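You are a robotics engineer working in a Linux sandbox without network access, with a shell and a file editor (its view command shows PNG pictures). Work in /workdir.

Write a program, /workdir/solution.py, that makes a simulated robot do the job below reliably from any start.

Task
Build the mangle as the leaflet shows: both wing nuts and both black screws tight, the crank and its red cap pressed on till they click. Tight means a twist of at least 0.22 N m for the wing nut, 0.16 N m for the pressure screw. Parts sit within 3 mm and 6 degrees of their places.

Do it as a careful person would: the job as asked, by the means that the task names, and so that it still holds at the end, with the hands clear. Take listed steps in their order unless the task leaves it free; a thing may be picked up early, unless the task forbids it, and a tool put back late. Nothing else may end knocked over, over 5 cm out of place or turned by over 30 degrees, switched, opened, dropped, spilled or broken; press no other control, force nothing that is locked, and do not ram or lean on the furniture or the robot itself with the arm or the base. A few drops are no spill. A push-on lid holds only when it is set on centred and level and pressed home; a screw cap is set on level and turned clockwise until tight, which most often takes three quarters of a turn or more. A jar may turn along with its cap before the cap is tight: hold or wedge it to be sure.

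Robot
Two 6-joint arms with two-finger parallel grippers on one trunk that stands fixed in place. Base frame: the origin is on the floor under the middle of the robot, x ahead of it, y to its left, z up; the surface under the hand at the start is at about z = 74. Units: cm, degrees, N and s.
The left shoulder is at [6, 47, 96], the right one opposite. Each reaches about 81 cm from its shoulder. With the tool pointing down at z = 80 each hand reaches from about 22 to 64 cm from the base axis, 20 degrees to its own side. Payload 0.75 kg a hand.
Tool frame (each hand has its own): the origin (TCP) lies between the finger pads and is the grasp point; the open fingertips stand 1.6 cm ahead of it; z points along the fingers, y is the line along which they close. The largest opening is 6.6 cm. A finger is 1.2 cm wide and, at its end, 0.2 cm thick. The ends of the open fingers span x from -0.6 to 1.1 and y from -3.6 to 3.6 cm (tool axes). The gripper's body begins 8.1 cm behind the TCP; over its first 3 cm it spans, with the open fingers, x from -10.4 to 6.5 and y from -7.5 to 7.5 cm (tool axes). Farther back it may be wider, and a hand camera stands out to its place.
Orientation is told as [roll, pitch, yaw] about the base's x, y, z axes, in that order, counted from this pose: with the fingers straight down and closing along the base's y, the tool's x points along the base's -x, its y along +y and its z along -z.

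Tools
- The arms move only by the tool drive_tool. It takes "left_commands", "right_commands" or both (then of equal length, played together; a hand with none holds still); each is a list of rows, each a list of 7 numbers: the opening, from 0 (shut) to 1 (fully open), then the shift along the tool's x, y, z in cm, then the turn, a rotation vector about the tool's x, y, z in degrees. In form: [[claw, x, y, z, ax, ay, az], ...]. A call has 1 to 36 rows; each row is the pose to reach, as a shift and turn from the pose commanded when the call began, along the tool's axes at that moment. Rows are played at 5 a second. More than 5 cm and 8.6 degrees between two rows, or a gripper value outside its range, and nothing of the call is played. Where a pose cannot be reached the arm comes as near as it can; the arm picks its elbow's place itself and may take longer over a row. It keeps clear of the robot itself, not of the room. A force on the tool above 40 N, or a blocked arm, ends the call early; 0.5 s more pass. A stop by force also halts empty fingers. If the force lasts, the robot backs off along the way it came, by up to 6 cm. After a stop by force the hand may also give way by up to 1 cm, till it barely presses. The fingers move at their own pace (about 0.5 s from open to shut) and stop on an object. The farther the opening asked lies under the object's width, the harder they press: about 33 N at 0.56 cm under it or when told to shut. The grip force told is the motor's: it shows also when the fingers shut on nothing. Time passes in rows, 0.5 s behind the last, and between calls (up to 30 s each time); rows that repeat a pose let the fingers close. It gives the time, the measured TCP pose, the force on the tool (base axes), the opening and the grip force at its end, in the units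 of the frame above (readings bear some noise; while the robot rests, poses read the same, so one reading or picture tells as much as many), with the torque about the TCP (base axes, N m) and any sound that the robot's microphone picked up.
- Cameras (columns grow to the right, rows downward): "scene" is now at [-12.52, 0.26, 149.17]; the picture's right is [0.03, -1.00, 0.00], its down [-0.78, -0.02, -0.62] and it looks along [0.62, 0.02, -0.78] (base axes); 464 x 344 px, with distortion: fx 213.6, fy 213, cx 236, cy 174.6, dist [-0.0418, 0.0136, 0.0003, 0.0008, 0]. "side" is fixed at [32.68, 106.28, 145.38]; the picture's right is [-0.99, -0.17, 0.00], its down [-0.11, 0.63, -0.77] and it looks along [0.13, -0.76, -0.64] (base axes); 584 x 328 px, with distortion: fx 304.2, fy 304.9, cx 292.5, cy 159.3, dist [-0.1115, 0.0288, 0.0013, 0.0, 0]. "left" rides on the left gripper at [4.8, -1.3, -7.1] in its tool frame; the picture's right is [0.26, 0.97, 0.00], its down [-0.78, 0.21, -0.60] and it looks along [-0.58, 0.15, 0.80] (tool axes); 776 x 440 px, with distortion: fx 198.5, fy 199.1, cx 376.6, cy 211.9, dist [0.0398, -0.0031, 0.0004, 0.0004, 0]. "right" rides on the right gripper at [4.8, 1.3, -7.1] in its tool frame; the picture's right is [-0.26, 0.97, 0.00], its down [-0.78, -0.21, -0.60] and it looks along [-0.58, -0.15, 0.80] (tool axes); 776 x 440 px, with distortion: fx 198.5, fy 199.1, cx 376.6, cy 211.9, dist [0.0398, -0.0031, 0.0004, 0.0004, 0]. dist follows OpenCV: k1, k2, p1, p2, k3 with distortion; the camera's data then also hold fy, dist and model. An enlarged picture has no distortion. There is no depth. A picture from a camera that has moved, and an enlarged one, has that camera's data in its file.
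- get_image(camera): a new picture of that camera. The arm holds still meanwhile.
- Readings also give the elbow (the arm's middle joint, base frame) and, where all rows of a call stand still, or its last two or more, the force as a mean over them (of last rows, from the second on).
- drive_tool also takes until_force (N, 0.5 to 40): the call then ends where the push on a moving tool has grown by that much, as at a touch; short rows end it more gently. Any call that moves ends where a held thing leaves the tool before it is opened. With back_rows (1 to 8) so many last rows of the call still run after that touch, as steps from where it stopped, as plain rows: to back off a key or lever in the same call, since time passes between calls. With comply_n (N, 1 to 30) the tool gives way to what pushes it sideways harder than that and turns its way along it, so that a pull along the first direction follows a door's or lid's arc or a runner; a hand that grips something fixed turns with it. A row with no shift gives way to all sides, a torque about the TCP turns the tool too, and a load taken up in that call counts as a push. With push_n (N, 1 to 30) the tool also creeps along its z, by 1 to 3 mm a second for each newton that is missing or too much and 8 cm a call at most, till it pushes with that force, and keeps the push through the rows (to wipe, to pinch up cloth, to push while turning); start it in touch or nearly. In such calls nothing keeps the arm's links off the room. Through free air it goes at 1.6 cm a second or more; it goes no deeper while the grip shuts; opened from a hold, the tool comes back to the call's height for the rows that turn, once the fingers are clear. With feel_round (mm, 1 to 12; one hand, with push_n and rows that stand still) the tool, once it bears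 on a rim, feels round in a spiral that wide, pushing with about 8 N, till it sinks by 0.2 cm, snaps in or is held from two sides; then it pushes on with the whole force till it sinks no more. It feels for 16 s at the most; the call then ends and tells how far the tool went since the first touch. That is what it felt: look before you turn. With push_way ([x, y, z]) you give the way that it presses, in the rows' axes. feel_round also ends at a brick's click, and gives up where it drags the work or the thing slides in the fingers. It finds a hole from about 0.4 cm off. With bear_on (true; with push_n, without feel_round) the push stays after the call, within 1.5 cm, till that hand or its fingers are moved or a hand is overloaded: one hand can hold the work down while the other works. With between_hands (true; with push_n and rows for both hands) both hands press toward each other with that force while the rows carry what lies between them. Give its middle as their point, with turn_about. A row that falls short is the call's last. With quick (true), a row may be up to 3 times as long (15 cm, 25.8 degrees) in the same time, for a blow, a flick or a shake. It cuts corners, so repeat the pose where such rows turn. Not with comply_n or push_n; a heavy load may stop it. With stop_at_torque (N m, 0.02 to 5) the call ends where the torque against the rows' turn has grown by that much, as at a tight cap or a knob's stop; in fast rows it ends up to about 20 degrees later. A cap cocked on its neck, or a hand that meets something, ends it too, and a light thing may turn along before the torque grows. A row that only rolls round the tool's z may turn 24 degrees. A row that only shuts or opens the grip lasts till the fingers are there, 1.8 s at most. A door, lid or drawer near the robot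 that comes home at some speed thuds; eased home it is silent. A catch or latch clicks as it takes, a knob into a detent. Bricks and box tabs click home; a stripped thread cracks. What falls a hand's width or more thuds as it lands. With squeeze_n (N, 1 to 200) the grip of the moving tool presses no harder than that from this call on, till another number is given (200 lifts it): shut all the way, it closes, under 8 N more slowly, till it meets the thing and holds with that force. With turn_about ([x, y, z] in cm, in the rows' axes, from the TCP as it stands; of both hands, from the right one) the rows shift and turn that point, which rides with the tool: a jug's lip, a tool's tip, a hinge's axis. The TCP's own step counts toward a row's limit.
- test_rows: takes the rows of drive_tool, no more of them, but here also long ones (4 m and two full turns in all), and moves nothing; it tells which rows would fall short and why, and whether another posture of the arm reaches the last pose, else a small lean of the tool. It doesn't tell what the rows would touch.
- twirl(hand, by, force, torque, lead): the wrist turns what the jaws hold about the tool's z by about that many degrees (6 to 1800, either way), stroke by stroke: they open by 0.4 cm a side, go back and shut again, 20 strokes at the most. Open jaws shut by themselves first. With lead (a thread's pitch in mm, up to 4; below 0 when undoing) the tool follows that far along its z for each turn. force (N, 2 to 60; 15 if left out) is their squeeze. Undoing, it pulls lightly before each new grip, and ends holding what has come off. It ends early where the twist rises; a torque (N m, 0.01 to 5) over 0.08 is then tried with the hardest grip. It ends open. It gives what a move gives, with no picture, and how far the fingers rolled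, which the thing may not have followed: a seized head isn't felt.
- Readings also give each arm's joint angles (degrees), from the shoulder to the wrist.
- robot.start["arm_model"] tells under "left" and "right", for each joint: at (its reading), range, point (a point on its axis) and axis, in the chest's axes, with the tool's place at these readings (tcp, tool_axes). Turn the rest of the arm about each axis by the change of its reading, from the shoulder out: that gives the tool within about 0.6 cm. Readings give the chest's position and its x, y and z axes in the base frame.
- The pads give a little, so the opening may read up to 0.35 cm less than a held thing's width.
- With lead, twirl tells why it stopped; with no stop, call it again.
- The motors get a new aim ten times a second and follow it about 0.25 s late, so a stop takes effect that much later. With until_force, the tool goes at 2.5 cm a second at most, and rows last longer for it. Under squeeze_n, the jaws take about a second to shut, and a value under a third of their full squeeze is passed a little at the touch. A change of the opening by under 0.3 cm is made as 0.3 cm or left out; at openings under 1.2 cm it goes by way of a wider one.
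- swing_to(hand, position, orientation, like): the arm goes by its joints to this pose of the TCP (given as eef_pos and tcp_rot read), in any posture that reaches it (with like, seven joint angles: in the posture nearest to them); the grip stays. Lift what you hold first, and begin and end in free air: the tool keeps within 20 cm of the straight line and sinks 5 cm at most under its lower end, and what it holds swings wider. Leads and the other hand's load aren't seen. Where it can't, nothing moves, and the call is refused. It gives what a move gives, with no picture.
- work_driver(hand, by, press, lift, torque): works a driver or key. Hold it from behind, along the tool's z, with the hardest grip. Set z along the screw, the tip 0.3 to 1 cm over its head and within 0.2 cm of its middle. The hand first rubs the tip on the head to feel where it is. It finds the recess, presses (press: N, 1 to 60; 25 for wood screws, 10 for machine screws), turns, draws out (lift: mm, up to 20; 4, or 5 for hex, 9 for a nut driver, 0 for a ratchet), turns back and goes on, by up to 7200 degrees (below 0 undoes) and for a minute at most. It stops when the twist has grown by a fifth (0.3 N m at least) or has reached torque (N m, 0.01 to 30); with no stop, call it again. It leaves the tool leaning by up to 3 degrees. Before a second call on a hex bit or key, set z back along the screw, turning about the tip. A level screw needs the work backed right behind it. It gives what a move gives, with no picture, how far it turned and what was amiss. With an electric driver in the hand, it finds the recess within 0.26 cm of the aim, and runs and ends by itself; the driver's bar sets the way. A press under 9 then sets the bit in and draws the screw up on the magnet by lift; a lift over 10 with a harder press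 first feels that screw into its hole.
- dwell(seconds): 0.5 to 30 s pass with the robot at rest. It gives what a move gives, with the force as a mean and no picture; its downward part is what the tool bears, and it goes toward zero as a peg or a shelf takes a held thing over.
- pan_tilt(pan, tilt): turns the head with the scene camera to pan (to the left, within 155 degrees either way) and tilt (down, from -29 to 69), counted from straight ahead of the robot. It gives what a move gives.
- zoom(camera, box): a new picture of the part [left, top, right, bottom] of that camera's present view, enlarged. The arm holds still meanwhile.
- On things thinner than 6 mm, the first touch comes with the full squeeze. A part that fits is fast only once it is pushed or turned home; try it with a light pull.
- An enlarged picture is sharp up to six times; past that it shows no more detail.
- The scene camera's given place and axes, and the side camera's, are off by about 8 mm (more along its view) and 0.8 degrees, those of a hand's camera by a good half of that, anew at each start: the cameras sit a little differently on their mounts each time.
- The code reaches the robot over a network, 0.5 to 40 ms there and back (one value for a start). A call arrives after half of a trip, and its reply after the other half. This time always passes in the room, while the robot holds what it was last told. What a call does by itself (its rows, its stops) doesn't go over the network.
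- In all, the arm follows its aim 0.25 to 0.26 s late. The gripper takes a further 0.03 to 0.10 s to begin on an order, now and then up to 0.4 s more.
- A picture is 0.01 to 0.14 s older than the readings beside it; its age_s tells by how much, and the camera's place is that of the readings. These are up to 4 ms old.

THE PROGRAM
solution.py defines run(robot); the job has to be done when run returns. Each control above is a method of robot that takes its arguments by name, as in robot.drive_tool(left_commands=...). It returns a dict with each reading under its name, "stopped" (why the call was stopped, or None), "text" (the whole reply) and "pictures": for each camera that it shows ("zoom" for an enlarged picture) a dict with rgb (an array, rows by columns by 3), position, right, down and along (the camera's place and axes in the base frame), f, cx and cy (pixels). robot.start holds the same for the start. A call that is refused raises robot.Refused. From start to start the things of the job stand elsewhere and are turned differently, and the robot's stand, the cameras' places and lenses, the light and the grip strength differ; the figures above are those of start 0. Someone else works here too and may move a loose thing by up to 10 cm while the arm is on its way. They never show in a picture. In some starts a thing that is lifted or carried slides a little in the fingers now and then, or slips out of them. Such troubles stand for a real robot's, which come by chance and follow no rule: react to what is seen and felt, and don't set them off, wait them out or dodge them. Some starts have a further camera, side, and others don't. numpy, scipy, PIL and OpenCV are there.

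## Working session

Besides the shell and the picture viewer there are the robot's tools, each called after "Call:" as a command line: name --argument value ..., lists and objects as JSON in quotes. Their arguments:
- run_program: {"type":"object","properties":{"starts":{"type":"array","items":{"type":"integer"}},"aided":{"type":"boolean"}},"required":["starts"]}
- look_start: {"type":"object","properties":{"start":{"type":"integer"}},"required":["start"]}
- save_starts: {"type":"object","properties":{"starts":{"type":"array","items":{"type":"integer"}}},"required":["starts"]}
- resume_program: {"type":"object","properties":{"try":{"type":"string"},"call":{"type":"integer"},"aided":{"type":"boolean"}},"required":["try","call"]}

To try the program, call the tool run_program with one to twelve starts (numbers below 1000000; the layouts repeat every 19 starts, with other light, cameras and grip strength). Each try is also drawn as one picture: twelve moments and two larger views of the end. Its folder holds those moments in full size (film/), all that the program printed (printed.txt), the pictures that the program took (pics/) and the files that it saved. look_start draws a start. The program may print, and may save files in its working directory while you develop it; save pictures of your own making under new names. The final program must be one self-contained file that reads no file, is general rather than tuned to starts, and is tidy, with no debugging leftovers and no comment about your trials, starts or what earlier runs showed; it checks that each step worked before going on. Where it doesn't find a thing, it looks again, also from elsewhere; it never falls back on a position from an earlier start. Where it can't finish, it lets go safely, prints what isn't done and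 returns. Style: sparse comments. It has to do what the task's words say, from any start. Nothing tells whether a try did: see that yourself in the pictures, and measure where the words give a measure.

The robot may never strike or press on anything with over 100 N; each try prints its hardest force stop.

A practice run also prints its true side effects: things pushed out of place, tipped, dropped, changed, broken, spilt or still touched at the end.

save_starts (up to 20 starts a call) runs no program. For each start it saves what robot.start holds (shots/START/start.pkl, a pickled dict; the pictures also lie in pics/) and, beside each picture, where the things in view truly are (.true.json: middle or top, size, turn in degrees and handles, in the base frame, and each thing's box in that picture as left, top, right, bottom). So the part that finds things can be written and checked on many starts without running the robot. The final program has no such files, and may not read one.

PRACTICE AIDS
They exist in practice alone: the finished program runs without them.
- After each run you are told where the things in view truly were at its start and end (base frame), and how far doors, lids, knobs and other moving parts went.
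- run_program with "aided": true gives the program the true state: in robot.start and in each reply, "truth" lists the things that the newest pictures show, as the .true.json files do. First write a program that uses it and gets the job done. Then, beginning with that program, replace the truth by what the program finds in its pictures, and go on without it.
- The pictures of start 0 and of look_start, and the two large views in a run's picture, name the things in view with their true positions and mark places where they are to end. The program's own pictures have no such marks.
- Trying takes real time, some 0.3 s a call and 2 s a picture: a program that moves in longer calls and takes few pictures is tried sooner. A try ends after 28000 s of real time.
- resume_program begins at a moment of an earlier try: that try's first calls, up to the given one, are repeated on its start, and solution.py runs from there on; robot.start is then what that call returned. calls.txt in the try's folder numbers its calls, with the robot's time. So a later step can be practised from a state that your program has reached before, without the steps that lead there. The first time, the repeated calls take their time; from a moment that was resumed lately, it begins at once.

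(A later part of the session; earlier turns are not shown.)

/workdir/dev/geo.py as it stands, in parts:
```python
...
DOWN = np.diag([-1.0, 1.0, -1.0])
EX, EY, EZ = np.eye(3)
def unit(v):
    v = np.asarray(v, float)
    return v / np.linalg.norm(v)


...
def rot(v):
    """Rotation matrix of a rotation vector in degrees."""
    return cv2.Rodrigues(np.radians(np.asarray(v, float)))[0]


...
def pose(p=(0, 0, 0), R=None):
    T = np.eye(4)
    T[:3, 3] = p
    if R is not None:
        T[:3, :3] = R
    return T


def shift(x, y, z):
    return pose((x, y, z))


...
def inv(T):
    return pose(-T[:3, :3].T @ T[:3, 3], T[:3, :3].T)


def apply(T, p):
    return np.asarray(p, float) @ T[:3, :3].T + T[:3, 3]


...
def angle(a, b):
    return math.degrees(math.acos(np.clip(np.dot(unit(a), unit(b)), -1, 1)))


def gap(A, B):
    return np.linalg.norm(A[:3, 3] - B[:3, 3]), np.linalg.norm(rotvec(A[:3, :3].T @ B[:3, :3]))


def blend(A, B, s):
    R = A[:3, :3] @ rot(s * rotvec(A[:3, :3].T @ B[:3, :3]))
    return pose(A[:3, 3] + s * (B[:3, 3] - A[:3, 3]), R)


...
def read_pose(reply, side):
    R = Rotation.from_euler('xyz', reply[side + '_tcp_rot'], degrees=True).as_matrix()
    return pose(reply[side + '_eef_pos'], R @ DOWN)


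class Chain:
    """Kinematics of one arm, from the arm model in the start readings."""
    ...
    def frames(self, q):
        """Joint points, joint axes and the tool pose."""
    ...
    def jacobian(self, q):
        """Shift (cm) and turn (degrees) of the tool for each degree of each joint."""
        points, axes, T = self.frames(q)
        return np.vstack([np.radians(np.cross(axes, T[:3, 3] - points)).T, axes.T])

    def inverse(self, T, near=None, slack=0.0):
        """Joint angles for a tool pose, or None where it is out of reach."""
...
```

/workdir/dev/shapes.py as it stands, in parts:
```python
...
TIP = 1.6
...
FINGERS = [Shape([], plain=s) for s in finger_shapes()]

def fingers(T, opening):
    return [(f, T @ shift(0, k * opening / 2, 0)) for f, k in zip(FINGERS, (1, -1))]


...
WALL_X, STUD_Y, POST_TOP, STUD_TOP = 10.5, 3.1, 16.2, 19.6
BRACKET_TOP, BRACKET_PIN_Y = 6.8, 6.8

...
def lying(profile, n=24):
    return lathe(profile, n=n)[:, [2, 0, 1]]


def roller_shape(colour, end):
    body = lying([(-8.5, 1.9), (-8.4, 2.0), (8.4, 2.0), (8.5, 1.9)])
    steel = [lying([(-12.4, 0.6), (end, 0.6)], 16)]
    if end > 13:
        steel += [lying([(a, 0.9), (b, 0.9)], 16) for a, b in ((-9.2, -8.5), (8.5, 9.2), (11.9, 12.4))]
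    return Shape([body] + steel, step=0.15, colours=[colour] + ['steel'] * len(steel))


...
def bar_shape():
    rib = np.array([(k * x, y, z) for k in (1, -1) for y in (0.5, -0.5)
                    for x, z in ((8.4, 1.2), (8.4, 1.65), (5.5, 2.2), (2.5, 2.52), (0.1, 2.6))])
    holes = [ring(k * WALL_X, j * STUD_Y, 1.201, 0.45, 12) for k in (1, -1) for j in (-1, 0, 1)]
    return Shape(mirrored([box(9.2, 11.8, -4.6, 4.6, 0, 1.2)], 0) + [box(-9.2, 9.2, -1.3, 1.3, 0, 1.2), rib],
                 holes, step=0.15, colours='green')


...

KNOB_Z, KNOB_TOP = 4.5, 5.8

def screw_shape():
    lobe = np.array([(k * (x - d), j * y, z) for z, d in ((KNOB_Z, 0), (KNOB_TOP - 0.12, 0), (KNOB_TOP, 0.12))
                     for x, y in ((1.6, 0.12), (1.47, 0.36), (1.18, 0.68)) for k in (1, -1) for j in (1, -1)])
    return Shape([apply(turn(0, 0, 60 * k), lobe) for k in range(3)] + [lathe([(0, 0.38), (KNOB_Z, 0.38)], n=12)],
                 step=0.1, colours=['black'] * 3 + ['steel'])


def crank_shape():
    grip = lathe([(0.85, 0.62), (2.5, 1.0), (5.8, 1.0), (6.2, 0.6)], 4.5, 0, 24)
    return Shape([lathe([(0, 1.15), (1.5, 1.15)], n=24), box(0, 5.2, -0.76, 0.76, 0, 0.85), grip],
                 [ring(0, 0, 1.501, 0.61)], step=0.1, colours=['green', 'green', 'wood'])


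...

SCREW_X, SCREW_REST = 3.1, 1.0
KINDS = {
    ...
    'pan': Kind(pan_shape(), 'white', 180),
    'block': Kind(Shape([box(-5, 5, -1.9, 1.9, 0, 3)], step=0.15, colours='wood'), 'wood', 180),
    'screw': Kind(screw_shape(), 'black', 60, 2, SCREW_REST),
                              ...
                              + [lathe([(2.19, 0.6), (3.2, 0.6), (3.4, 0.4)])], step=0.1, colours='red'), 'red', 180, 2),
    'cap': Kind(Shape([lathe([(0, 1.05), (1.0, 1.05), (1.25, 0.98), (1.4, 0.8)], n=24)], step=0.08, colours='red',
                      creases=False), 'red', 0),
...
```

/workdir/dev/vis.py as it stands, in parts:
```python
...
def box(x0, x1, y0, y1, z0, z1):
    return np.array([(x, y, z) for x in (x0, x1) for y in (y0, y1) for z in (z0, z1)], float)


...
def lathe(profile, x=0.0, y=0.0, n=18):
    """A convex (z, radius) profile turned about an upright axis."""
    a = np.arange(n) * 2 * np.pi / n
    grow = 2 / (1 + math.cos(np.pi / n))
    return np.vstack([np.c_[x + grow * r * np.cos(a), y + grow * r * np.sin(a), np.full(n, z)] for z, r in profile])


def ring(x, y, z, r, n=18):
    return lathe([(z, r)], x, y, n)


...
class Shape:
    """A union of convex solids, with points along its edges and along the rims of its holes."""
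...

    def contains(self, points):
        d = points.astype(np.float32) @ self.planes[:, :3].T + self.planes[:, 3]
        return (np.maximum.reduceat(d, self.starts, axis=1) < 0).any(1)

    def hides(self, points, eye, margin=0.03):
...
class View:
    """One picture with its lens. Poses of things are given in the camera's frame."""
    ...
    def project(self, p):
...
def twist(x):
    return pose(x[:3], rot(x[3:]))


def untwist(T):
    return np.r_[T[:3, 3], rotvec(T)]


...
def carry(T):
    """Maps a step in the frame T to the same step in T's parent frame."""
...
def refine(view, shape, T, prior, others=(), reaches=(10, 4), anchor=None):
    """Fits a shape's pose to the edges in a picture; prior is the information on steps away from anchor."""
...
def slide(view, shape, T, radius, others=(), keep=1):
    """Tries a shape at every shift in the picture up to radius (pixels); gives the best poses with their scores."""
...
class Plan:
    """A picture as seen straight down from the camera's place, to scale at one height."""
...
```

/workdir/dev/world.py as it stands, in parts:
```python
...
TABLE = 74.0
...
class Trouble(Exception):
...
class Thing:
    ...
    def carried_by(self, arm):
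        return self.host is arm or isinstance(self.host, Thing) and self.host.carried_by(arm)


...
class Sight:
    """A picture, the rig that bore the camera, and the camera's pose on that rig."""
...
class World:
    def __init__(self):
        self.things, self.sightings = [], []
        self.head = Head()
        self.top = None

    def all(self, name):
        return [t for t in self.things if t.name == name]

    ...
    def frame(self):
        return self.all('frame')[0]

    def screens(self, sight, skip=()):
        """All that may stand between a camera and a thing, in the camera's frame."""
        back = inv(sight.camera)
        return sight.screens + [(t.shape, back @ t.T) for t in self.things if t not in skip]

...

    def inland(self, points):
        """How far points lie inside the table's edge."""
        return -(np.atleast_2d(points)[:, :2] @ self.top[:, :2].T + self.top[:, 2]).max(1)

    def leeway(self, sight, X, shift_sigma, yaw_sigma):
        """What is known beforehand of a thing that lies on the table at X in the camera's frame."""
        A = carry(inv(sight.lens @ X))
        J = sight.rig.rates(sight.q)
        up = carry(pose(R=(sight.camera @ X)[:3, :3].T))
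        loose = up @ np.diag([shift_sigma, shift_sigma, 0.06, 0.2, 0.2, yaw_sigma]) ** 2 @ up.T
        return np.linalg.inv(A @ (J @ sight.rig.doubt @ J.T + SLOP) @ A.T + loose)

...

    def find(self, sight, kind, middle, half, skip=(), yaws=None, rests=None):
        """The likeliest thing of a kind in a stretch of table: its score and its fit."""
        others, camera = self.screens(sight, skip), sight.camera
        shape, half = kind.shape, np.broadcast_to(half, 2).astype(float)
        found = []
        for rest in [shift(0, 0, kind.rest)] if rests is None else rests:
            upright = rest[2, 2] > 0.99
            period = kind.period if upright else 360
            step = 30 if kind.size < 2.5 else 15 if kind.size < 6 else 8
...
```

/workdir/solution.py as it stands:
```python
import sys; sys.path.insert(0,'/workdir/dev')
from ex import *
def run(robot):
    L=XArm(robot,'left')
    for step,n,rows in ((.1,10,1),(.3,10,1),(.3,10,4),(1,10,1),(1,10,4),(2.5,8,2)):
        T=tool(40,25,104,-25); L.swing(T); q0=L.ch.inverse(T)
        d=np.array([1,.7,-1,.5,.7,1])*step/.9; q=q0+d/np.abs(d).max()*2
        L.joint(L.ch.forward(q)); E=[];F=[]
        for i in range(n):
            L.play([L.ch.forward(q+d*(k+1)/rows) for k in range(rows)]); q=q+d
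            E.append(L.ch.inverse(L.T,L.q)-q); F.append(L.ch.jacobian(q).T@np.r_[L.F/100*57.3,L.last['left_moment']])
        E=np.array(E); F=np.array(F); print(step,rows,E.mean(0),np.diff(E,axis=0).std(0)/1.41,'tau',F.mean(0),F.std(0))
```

View /workdir/pics/a.png

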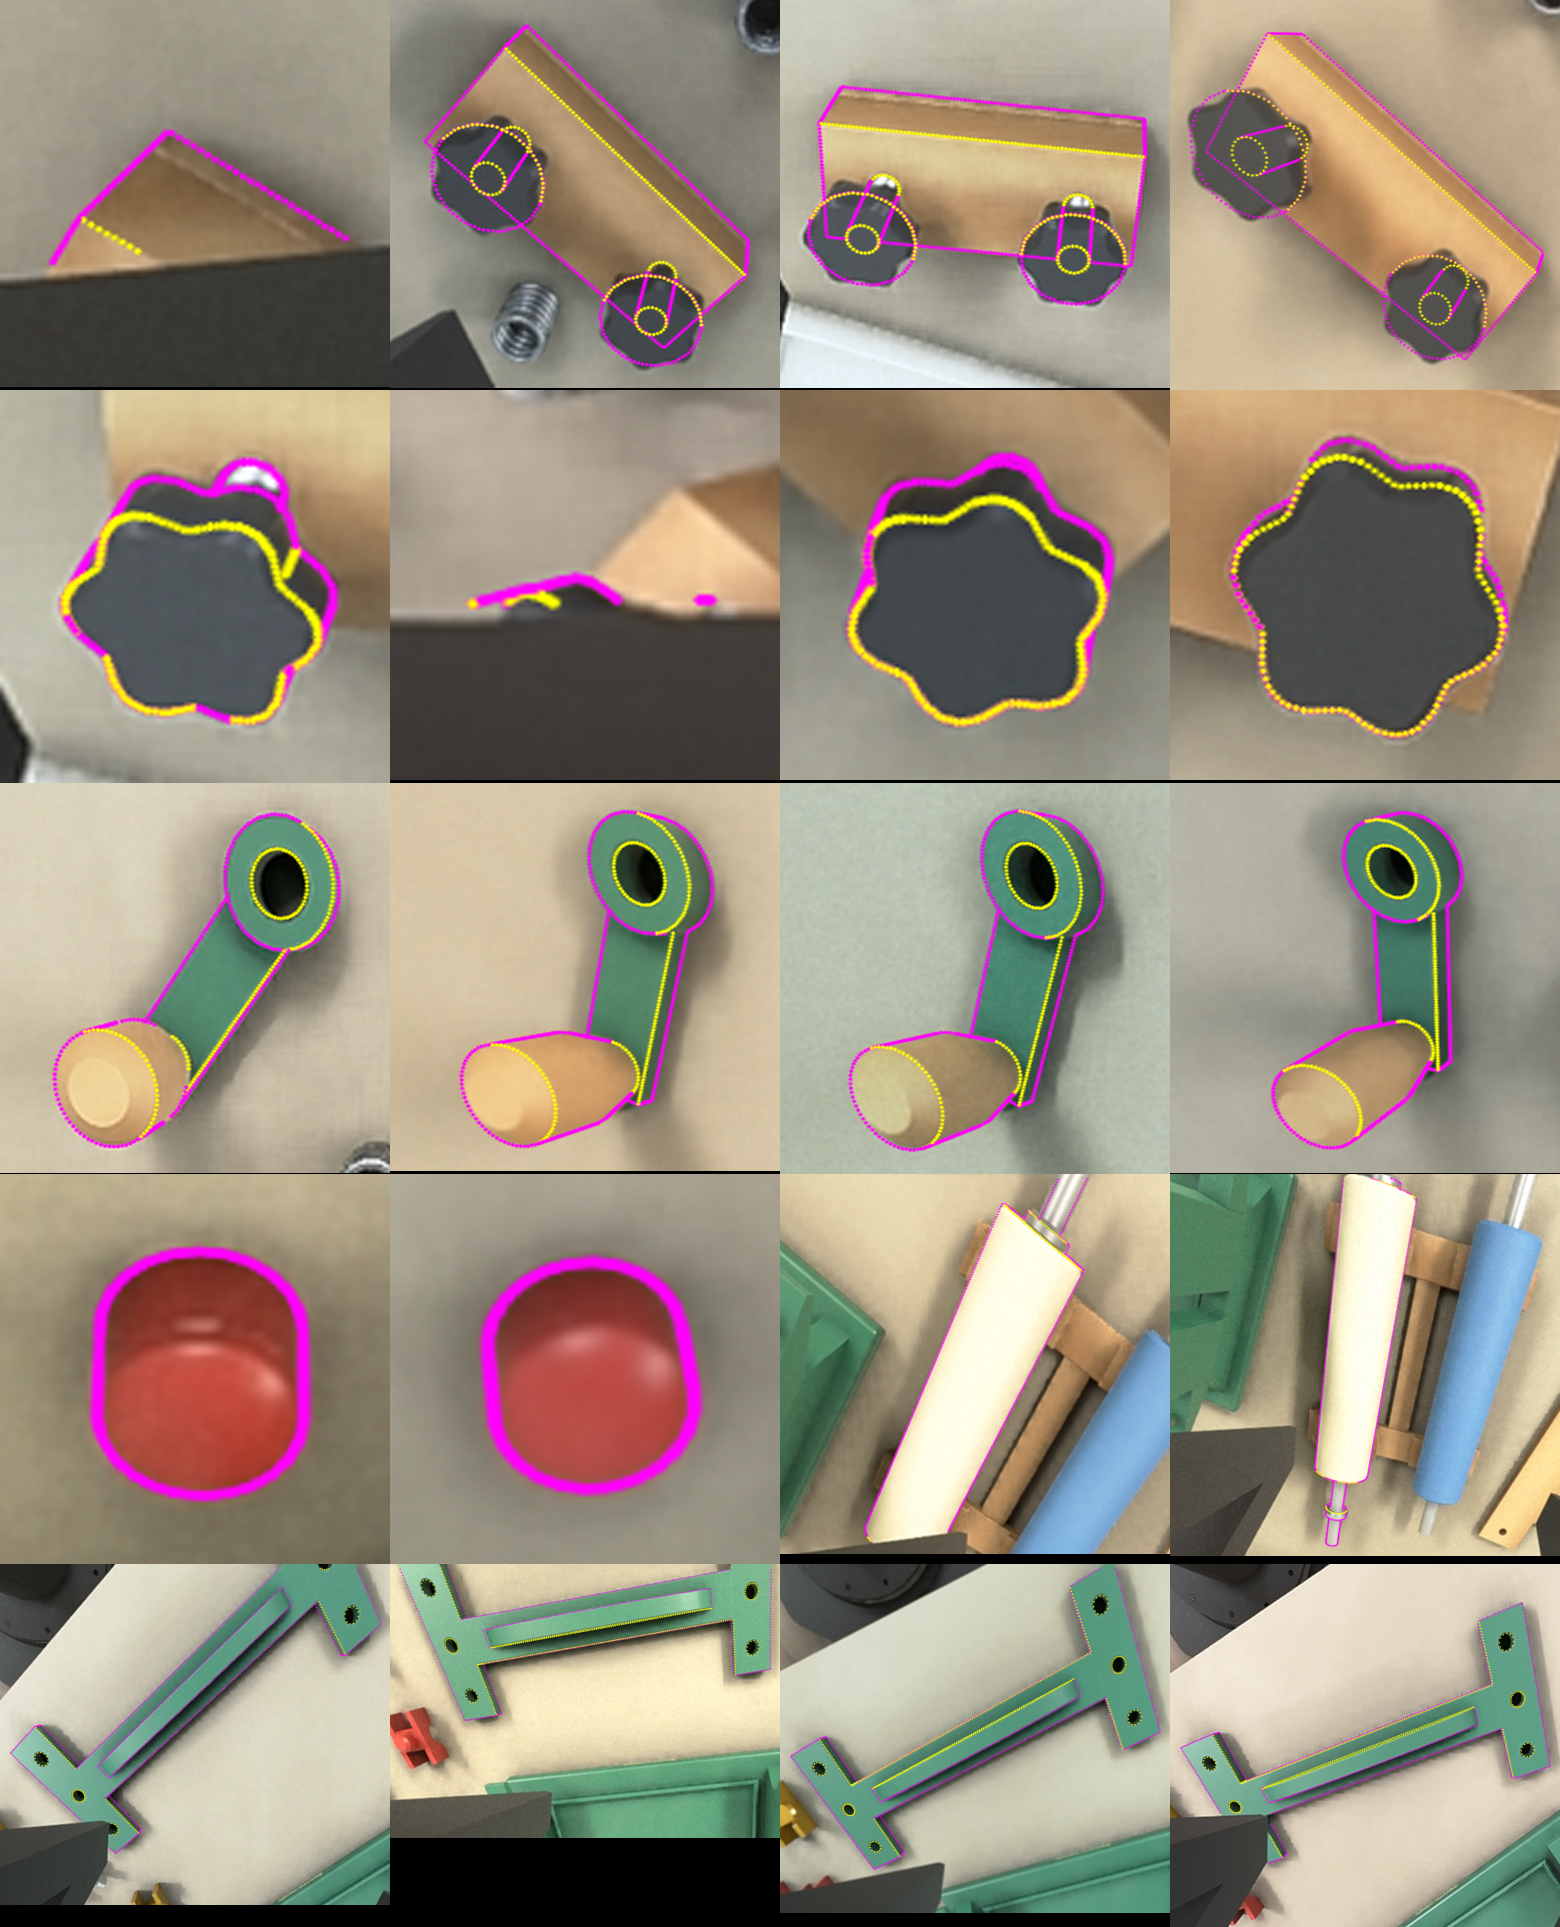

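```bash
cd /workdir/dev; python - <<'E'
s=open('shapes.py').read()
s=s.replace("steel += [lying([(a, 0.9), (b, 0.9)], 16) for a, b in ((-9.2, -8.5), (8.5, 9.2), (11.9, 12.4))]","steel += [lying([(a, r), (b, r)], 16) for a, b, r in ((-9.0, -8.5, 1.0), (8.5, 9.0, 1.0), (11.85, 12.45, 0.9))]")
s=s.replace("((8.4, 1.2), (8.4, 1.65), (5.5, 2.2), (2.5, 2.52), (0.1, 2.6))","((7.8, BAR), (7.8, 1.6), (5.5, 2.22), (2.5, 2.5), (0.1, 2.58))")
s=s.replace("holes = [ring(k * WALL_X, j * STUD_Y, 1.201, 0.45, 12)","holes = [ring(k * WALL_X, j * STUD_Y, BAR + 0.001, 0.44, 12)")
s=s.replace("box(9.2, 11.8, -4.6, 4.6, 0, 1.2)], 0) + [box(-9.2, 9.2, -1.3, 1.3, 0, 1.2), rib]","box(9.2, 11.8, -4.6, 4.6, 0, BAR)], 0) + [box(-9.2, 9.2, -1.3, 1.3, 0, BAR), rib]")
s=s.replace("BRACKET_TOP, BRACKET_PIN_Y = 6.8, 6.8","BRACKET_TOP, BRACKET_PIN_Y, BAR = 6.8, 6.8, 1.15")
s=s.replace("KNOB_Z, KNOB_TOP = 4.5, 5.8","KNOB_Z, KNOB_TOP = 4.5, 5.65")
s=s.replace("((1.6, 0.12), (1.47, 0.36), (1.18, 0.68))","((1.58, 0.12), (1.45, 0.36), (1.12, 0.65))")
s=s.replace("lathe([(0.85, 0.62), (2.5, 1.0), (5.8, 1.0), (6.2, 0.6)], 4.5, 0, 24)","lathe([(0.9, 0.64), (2.9, 1.01), (6.0, 1.01), (6.35, 0.62)], 4.6, 0, 24)")
s=s.replace("lathe([(0, 1.15), (1.5, 1.15)], n=24), box(0, 5.2, -0.76, 0.76, 0, 0.85)","lathe([(0, 1.16), (1.5, 1.16)], n=24), box(0, 5.2, -0.76, 0.76, 0, 0.9)")
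s=s.replace("box(-5, 5, -1.9, 1.9, 0, 3)","box(-5, 5, -2, 2, 0, 3)").replace("SCREW_X, SCREW_REST = 3.1, 1.0","SCREW_X, SCREW_REST = 3.05, 1.0")
s=s.replace("(1.0, 1.05), (1.25, 0.98), (1.4, 0.8)","(1.1, 1.05), (1.3, 0.98), (1.45, 0.8)")
s=s.replace('''def fingers(T, opening):''','''BODY = Shape([], plain=[box(-10.4, 6.5, -7.5, 7.5, -11.1, -8.1), box(-10.4, 4.5, -5, 5, -17, -11.1),
                        box(-3.5, 3.5, -3.5, 3.5, -23, -17), box(3.2, 6.5, -3, 3, -8.1, -6.0)])


def fingers(T, opening):''')
open('shapes.py','w').write(s)
s=open('vis.py').read()
s=s.replace('''    def contains(self, points):
        d = points.astype(np.float32) @ self.planes[:, :3].T + self.planes[:, 3]
        return (np.maximum.reduceat(d, self.starts, axis=1) < 0).any(1)
''','''    def distance(self, points):
        """A lower bound on each point's distance from the shape; below zero inside it."""
        d = self.planes[:, :3] @ points.T.astype(np.float32) + self.planes[:, 3:]
        return np.min([part.max(0) for part in np.split(d, self.starts[1:])], axis=0)

    def contains(self, points):
        return self.distance(points) < 0
''')
open('vis.py','w').write(s)
s=open('world.py').read()
s=s.replace('''    def inland(self''','''    def cloud(self, skip=(), arm=None):
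        """Points on all things, but for some and for what an arm carries."""
        return np.vstack([apply(t.T, t.kind.cloud) for t in self.things if t not in skip and not t.carried_by(arm)]
                         + [self.backdrop])

    def inland(self''')
s=s.replace("        self.top = None\n","        self.top, self.backdrop = None, np.zeros((0, 3))\n")
s=s.replace("return self.host is arm or isinstance","return self.host is arm is not None or isinstance")
s=s.replace('''    def leeway(self''','''    def outline_leaflet(self, sight):
        """Whatever large, pale and unknown stands at the back of the table counts as a wall."""
        plan = Plan(sight.view, sight.camera, (50, 22), np.array([34, 82]), TABLE, 2, self.screens(sight))
        pale = (plan.like('table') < 0.5) & (plan.like('cream') + plan.like('white') > 0.7)
        points = np.argwhere(cv2.morphologyEx(pale.astype(np.uint8), cv2.MORPH_OPEN, np.ones((3, 3))))[:, ::-1]
        points = points / plan.scale + plan.corner
        local = apply(inv(self.frame.T), np.c_[points, np.zeros(len(points))])
        points = points[(local[:, 1] > 8) & (np.abs(local[:, 0]) < 35) & (self.inland(points) > 2)]
        columns = np.round(points[:, 1] / 1.5)
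        self.backdrop = np.array([(points[columns == c, 0].min() + 0.5, 1.5 * c, TABLE + z)
                                  for c in np.unique(columns) for z in np.arange(0, 32, 1.5)]).reshape(-1, 3)

    def leeway(self''')
s=s.replace('''    def find(self''','''    def track(self, sight, thing, prior, radius, skip=()):
        """Fits a thing that is thought to be within radius (cm) of where it is believed to be."""
        X, view, others = inv(sight.camera) @ thing.T, sight.view, self.screens(sight, [thing, *skip])
        pixels = radius * view.f[0] / max(np.linalg.norm(apply(X, thing.shape.middle)), 5)
        starts = [X] + ([T for _, T in slide(view, thing.shape, X, pixels, others, 3)] if pixels > 7 else [])
        reach = int(np.clip(pixels / 2, 6, 20))
        fits = [refine(view, thing.shape, T, prior, others, (reach, reach // 2 + 1, 3), X) for T in starts]
        return max(fits, key=lambda f: f.score * min(f.count, 0.7 * fits[0].count + 1))

    def find(self''')
open('world.py','w').write(s)
E
cat > arm.py <<'E'
from world import *

# ---------------------------------------------------------------- an arm

OPEN = 6.6


def upright(x, y, z, yaw=0.0, lean=0.0):
    """A tool pose with the fingers down, leaning back over the camera's side."""
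    return pose((x, y, z), rot((0, 0, yaw)) @ rot((0, -lean, 0)) @ DOWN)


def raised(T, height):
    return shift(0, 0, height) @ T


class Arm:
    """Moves one arm to true poses: it allows for the errors of its joints and for their sag and friction."""
    sigmas = np.array([0.4, 0.4, 0.5, 1.5, 2.0, 1.7, 0.8, 0.8, 0.8, 0.3, 0.3, 0.3])

    def __init__(self, robot, side, world):
        self.robot, self.side, self.world = robot, side, world
        self.chain = Chain(robot.start, side)
        self.errors, self.doubt = np.zeros(12), np.diag(self.sigmas ** 2)
        self.fix = np.eye(4)
        self.bias, self.drift, self.stiction = np.zeros(6), np.zeros(6), np.ones(6)
        self.read(robot.start)
        self.command, self.adrift = self.chain.forward(self.q), True
        self.claw = 1.0
        self.lens = View(robot.start['pictures'][side])
        self.told_mount = inv(read_pose(robot.start, side)) @ self.lens.told
        self.mount, self.tint = self.told_mount, None

    def read(self, reply):
        self.reply = reply
        self.q = np.array(reply[self.side + '_joint angles'])[[0, 1, 3, 4, 5, 6]]
        exact = self.chain.inverse(read_pose(reply, self.side), self.q)
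        if exact is not None and np.abs(exact - self.q).max() < 8:
            self.q = exact
        self.opening = reply[self.side + '_opening']
        self.force = np.array(reply[self.side + '_ft_force'])
        self.moment = np.array(reply[self.side + '_moment'])
        return reply

    # kinematics

    def footing(self):
        return pose(self.chain.base) @ twist(self.errors[6:]) @ pose(-self.chain.base)

    def forward(self, q):
        return self.footing() @ self.chain.forward(q + self.errors[:6])

    def rates(self, q):
        q = q + self.errors[:6]
        T = self.chain.forward(q)
        return np.c_[carry(pose(R=T[:3, :3].T)) @ self.chain.jacobian(q), carry(inv(T) @ pose(self.chain.base))]

    @property
    def T(self):
        return self.fix @ self.forward(self.q)

    def solve(self, T, near=None, slack=0.6, fixed=False):
        T = inv(self.fix @ self.footing() if fixed else self.footing()) @ T
        q = self.chain.inverse(T, None if near is None else near + self.errors[:6], slack)
        return None if q is None else q - self.errors[:6]

    def spare(self, T):
        """How much farther the wrist could reach."""
        return self.chain.upper + self.chain.fore - np.linalg.norm(apply(T, (0, 0, -self.chain.hand)) - self.chain.base)

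    # clearance

    def load(self):
        return [(t.kind, inv(self.T) @ t.T) for t in self.world.things if t.carried_by(self)]

    def room(self, T, cloud, opening, load=()):
        """The clearance of the gripper's body, of the fingers and of the load at a tool pose."""
        near = cloud[((cloud - apply(T, (0, 0, -4))) ** 2).sum(1) < 24 ** 2]
        local = apply(inv(T), np.vstack([near, T[:3, 3] + 40]))
        body = min(BODY.distance(local).min(), apply(T, BODY.vertices)[:, 2].min() - TABLE)
        beside = np.c_[local[:, 0], np.abs(local[:, 1]) - opening / 2, local[:, 2]]
        beside = beside[(np.abs(beside - (0, 1, -3.5)) < (7, 6, 9.5)).all(1)]
        tips = FINGERS[0].distance(beside).min() if len(beside) else 4.0
        ends = np.vstack([FINGERS[0].solids[0] + (0, opening / 2, 0), FINGERS[1].solids[0] - (0, opening / 2, 0)])
        tips = min(tips, apply(T, ends)[:, 2].min() - TABLE + 0.4)
        held = 9.0
        for kind, seat in load:
            p = apply(inv(seat), local)
            held = min(held, np.maximum(kind.low - p, p - kind.high).max(1).min(),
                       apply(T @ seat, kind.cloud)[:, 2].min() - TABLE)
        return np.array([body, tips, held])

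    def between(self, a, b, step=4.0, swing=7.0):
        n = max(1, math.ceil(np.abs(b - a).max() / swing))
        while True:
            qs = [a + (b - a) * i / n for i in range(n + 1)]
            poses = [self.chain.forward(q) for q in qs]
            worst = max(max(d / step, w / swing) for d, w in map(gap, poses, poses[1:]))
            if worst <= 1:
                return qs[1:]
            n = math.ceil(n * worst)

    def hoisted(self, q, height, draw=0.0):
        """Joint angles with the wrist raised to a height and drawn in as far as that needs."""
        T = self.chain.forward(q)
        w = apply(T, (0, 0, -self.chain.hand)) - self.chain.base
        z = max(w[2], height - self.chain.base[2])
        r = math.hypot(*w[:2])
        scale = max(min(r - draw, math.sqrt(max(59.5 ** 2 - z * z, 400))), min(r, 20)) / r
        return self.chain.inverse(pose(w * (scale, scale, 0) + (0, 0, z) - w) @ T, q)

    def route(self, goal, opening):
        cloud, load = self.world.cloud(arm=self), self.load()

        def room(q):
            return self.room(self.forward(q), cloud, opening, load)

        ends = [(self.forward(q)[:3, 3], room(q)) for q in (self.q, goal)]

        def free(q):
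            p = self.forward(q)[:3, 3]
            need = np.min([np.minimum(r - 0.2 + 0.15 * np.linalg.norm(p - at), 2.0) for at, r in ends], axis=0)
            return (room(q) >= need).all()

        def check(stops):
            if any(q is None for q in stops):
                return None
            path = [q for a, b in zip([self.q] + stops, stops + [goal]) if np.abs(a - b).max() > 0.05
                    for q in self.between(a, b)] or [goal]
            halves = [(a + b) / 2 for a, b in zip([self.q] + path, path)]
            return path if all(free(q) for q in path[:-1] + halves) else None

        tries = [[]] + [[self.hoisted(self.q, z, draw), self.hoisted(goal, z, draw)]
                        for draw in (0, 6) for z in range(102, 140, 4)]
        rng = np.random.default_rng(0)
        for _ in range(60):
            tries.append([self.hoisted(q + rng.normal(0, [6, 0, 0, 0, 8, 10]), rng.uniform(104, 135), rng.uniform(0, 18))
                          for q in (self.q, goal)])
        for stops in tries:
            path = check(stops)
            if path:
                return path
        raise Trouble(f'no free way for the {self.side} arm')

    # motion

    def band(self, q):
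        """The middle and the half width of the range in which a joint may rest off its command."""
        points, axes, T = self.chain.frames(q)
        weight = 2.5 * (points[2] - points[1]) + 1.5 * (points[3] - points[2]) + 10 * T[:3, 2]
        g = np.cross(weight, -EZ) @ axes[1] / 30
        hand = np.cross(T[:3, 2], -EZ) @ axes.T
        middle = np.array([0, 0.08 + 0.3 * g, 0.7, 0.4 * hand[3], 0.4 * hand[4], -0.05])
        half = np.array([0.22, 0.33 + 0.125 * abs(g), 0.63, 0.2, 0.25, 0.42])
        return middle + self.bias + self.drift, half * self.stiction

    def send(self, poses, claws=None, **options):
        """Plays commanded poses; after a stop, the command is taken to be where the arm has got to."""
        claws = [self.claw] * len(poses) if claws is None else claws
        rows, last = [], self.command
        for T, claw in zip(poses, claws):
            d, w = gap(last, T)
            rolls = d < 1e-3 and angle(last[:3, 2], T[:3, 2]) < 0.01
            n = max(1, math.ceil(max(d / 4.9, w / (23.5 if rolls else 8.5))))
            rows += [(claw, blend(last, T, (i + 1) / n)) for i in range(n)]
            last = T
        for i in range(0, len(rows), 36):
            part, back = rows[i:i + 36], inv(self.command)
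            steps = [[float(v) for v in (claw, *untwist(back @ T))] for claw, T in part]
            reply = self.read(self.robot.drive_tool(**{self.side + '_commands': steps}, **options))
            self.claw = part[-1][0]
            if reply['stopped']:
                line = [blend(a, b, s) for a, b in zip([self.command] + [T for _, T in part], [T for _, T in part])
                        for s in np.linspace(0, 1, 9)]
                here = self.chain.forward(self.q - self.band(self.q)[0])
                self.command, self.adrift = min(line, key=lambda T: np.dot(gap(T, here), (1, 0.1))), True
                return reply
            self.command = part[-1][1]
        return reply

    def follow(self, path, learn=True, beyond=None, **options):
        """Takes the joints along a path, each led by as much as it lags."""
        aim = self.chain.inverse(self.command, self.q)
        lag = self.q - aim if aim is not None else self.band(self.q)[0]
        length = gap(self.chain.forward(self.q), self.chain.forward(path[-1]))[0] + 0.1 * np.abs(path[-1] - self.q).max()
        self.drift *= math.exp(-length / 4)
        poses, way, last = [], np.zeros(6), self.q
        for q in path:
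            middle, half = self.band(q)
            moves = np.abs(q - last) > 0.04
            way = np.where(moves, np.sign(q - last), way)
            lag = np.where(way != 0, middle - way * half, np.clip(lag, middle - 1.3 * half, middle + 1.3 * half))
            last = np.where(moves, q, last)
            poses.append(self.chain.forward(q - lag))
        reply = self.send(poses, **options)
        if learn and not reply['stopped']:
            miss = np.clip(np.where(way != 0, self.q - path[-1], 0), -0.8, 0.8)
            self.drift += 0.8 * miss
            if length > 3:
                self.bias += 0.1 * miss
                self.stiction = np.clip(self.stiction - 0.06 * way * miss / half * self.stiction, 0.4, 2.0)
        return reply

    def resync(self):
        """Tells the robot the command afresh."""
        q = self.chain.inverse(self.command, self.q)
        if q is not None:
            self.swing(q)

    def swing(self, q):
        T = self.chain.forward(q)
        angles = Rotation.from_matrix(T[:3, :3] @ DOWN).as_euler('xyz', degrees=True)
        try:
            self.read(self.robot.swing_to(hand=self.side, position=T[:3, 3].tolist(), orientation=angles.tolist(),
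                                          like=np.insert(q, 2, 0).tolist()))
            self.command, self.adrift = T, False
        except self.robot.Refused:
            pass

    def travel(self, T, opening=None, slack=0.6):
        """Goes to a pose by a free way."""
        goal = self.solve(T, slack=slack)
        if goal is None:
            raise Trouble(f'out of the {self.side} arm\'s reach')
        path = self.route(goal, max(self.opening, opening or 0))
        self.fix = np.eye(4)
        if opening is not None:
            self.claw = opening / OPEN
        before = path[-2] if len(path) > 1 else self.q
        reply = self.follow(path[:-1] + [0.3 * before + 0.7 * goal, goal])
        if reply['stopped']:
            raise Trouble(f'the {self.side} arm was stopped: {reply["stopped"]}')
        if self.adrift:
            self.resync()

    def line(self, T, step=2.0, learn=True, **options):
        """Goes straight to a pose."""
        start, path = self.T, [self.q]
        d, w = gap(start, T)
        n = max(1, math.ceil(max(d / step, w / 6)))
        for i in range(n):
            path.append(self.solve(blend(start, T, (i + 1) / n), path[-1], 0.15, True))
            if path[-1] is None:
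                raise Trouble(f'out of the {self.side} arm\'s reach')
        return self.follow(path[1:], learn, **options)

    def miss(self, T, points):
        return np.linalg.norm(apply(T, points) - apply(self.T, points), axis=-1).max()

    def settle(self, T, tolerance=0.07, points=((0, 0, TIP),), tries=5):
        """Creeps to a pose until the given points of the tool are within a tolerance."""
        for _ in range(tries):
            if self.miss(T, points) < tolerance and gap(self.T, T)[1] < 1.0:
                return True
            self.line(T)
        return self.miss(T, points) < tolerance

    def grip(self, opening, squeeze=None):
        self.claw = min(opening / OPEN, 1.0)
        return self.send([self.command], **({} if squeeze is None else {'squeeze_n': squeeze}))

    # the hand's camera

    def look(self, point=None, half=0.0):
        """A picture from the hand, enlarged round a point if that gains anything."""
        window = None
        if point is not None:
            p = apply(inv(self.T @ self.mount), point)
            ball = p + half * np.array([unit(np.cross(p, (math.cos(a), math.sin(a), 0))) for a in np.arange(8) * np.pi / 4])
            uv, size = self.lens.project(ball), np.array([self.lens.w, self.lens.h])
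            zoom = min(5.0, *size / np.ptp(uv, axis=0))
            if zoom > 1.3 and p[2] > 1:
                low = np.clip((uv.min(0) + uv.max(0) - size / zoom) / 2, 0, size - size / zoom)
                window = [int(v) for v in (*low, *(low + size / zoom))]
        if window is None:
            reply = self.read(self.robot.get_image(camera=self.side))
            picture = reply['pictures'][self.side]
        else:
            reply = self.read(self.robot.zoom(camera=self.side, box=window))
            picture = reply['pictures']['zoom']
        view = View(picture, self.tint)
        lens = self.mount @ inv(read_pose(reply, self.side) @ self.told_mount) @ view.told
        lens = self.mount if gap(lens, self.mount)[1] < 0.3 else lens
        return Sight(view, self, self.q, lens, fingers(inv(lens), self.opening))
E
python - <<'E'
import pickle,numpy as np
s=pickle.load(open('/workdir/runs/013_start7/start.pkl','rb')); print(s['pictures'].keys(), [k for k in s['pictures']['left']])
from geo import *
for side in('left','right'):
    ch=Chain(s,side); q=np.array(s[side+'_joint angles'])[[0,1,3,4,5,6]]; print(ch.inverse(read_pose(s,side),q)-q, ch.crook,ch.upper,ch.fore,ch.hand,ch.base)
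E
cat ../runs/013_start7/solution.py | head -40
```

```text
dict_keys(['scene', 'right', 'left', 'side']) ['position', 'right', 'down', 'along', 'f', 'cx', 'cy', 'fy', 'dist', 'model', 'age_s', 'rgb']
[ 0.01542201  0.04029003 -0.01070801 -0.02550896 -0.03179567  0.01654126] 11.230162672776999 30.581007177658492 29.99898998299776 19.975179598691973 [ 6.01 47.   95.99]
[ 0.03485003  0.03360983 -0.02068556 -0.01503758  0.10481675  0.04144081] 11.226990253226086 30.58084367704723 30.002843198603692 19.98421627184813 [  6.01 -47.    95.99]
import sys; sys.path.insert(0,'/workdir/dev')
from ex import *
from vis import View
def run(robot):
    L=XArm(robot,'left'); R=XArm(robot,'right'); S=Shots(robot)
    pickle.dump(robot.start,open('start.pkl','wb'))
    L.swing(tool(25,60,108,30)); R.swing(tool(25,-55,108,-20))
    robot.pan_tilt(pan=12,tilt=52)
    v=View(S.take('scene','full'))
    im=v.rgb.astype(float); g=(im[...,1]>1.3*im[...,0]+5)&(im[...,1]>im[...,2])
    n,lab,st,cen=cv2.connectedComponentsWithStats(g.astype(np.uint8)); k=1+np.argmax(st[1:,4])
    d=v.told[:3,:3]@v.rays(cen[k])[0]; c=v.told[:3,3]+d*(79-v.told[2,3])/d[2]; fy=c[1]
    for i,(a,b) in enumerate(((-58,-12),(-24,24),(12,70))):
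        P=np.array([(x,fy+y,z) for x in(20,72) for y in(a,b) for z in(74,80)]); uv=v.project(apply(inv(v.told),P))
        p=S.take('scene',f't{i}',[*np.maximum(uv.min(0),0),*np.minimum(uv.max(0),(v.w,v.h))])
    def look(A,tag,x,y,z):
        s=A.ch.base; az=math.degrees(math.atan2(y-s[1],x-s[0]))
        for tilt in (0,15,30,45):
            T=tool(x,y,z,az,tilt)
            if A.ch.inverse(T,slack=1) is not None: break
        else: return
        A.joint(T); A.play([T]); p=S.take(A.side,tag,arm=A); S.take(A.side,tag+'z',[230,20,530,250],arm=A)
    look(R,'r0',36,fy-34,100); look(R,'r1',44,fy-30,96); R.joint(tool(25,-55,108,-20))
    look(L,'l0',45,fy+42,100); look(L,'l1',45,fy+23,100);look(L,'l2',37,fy+2,100); look(L,'l3',c[0]-4,fy,103)
    S.save(); print(p['rgb'].shape,p['f'])
```

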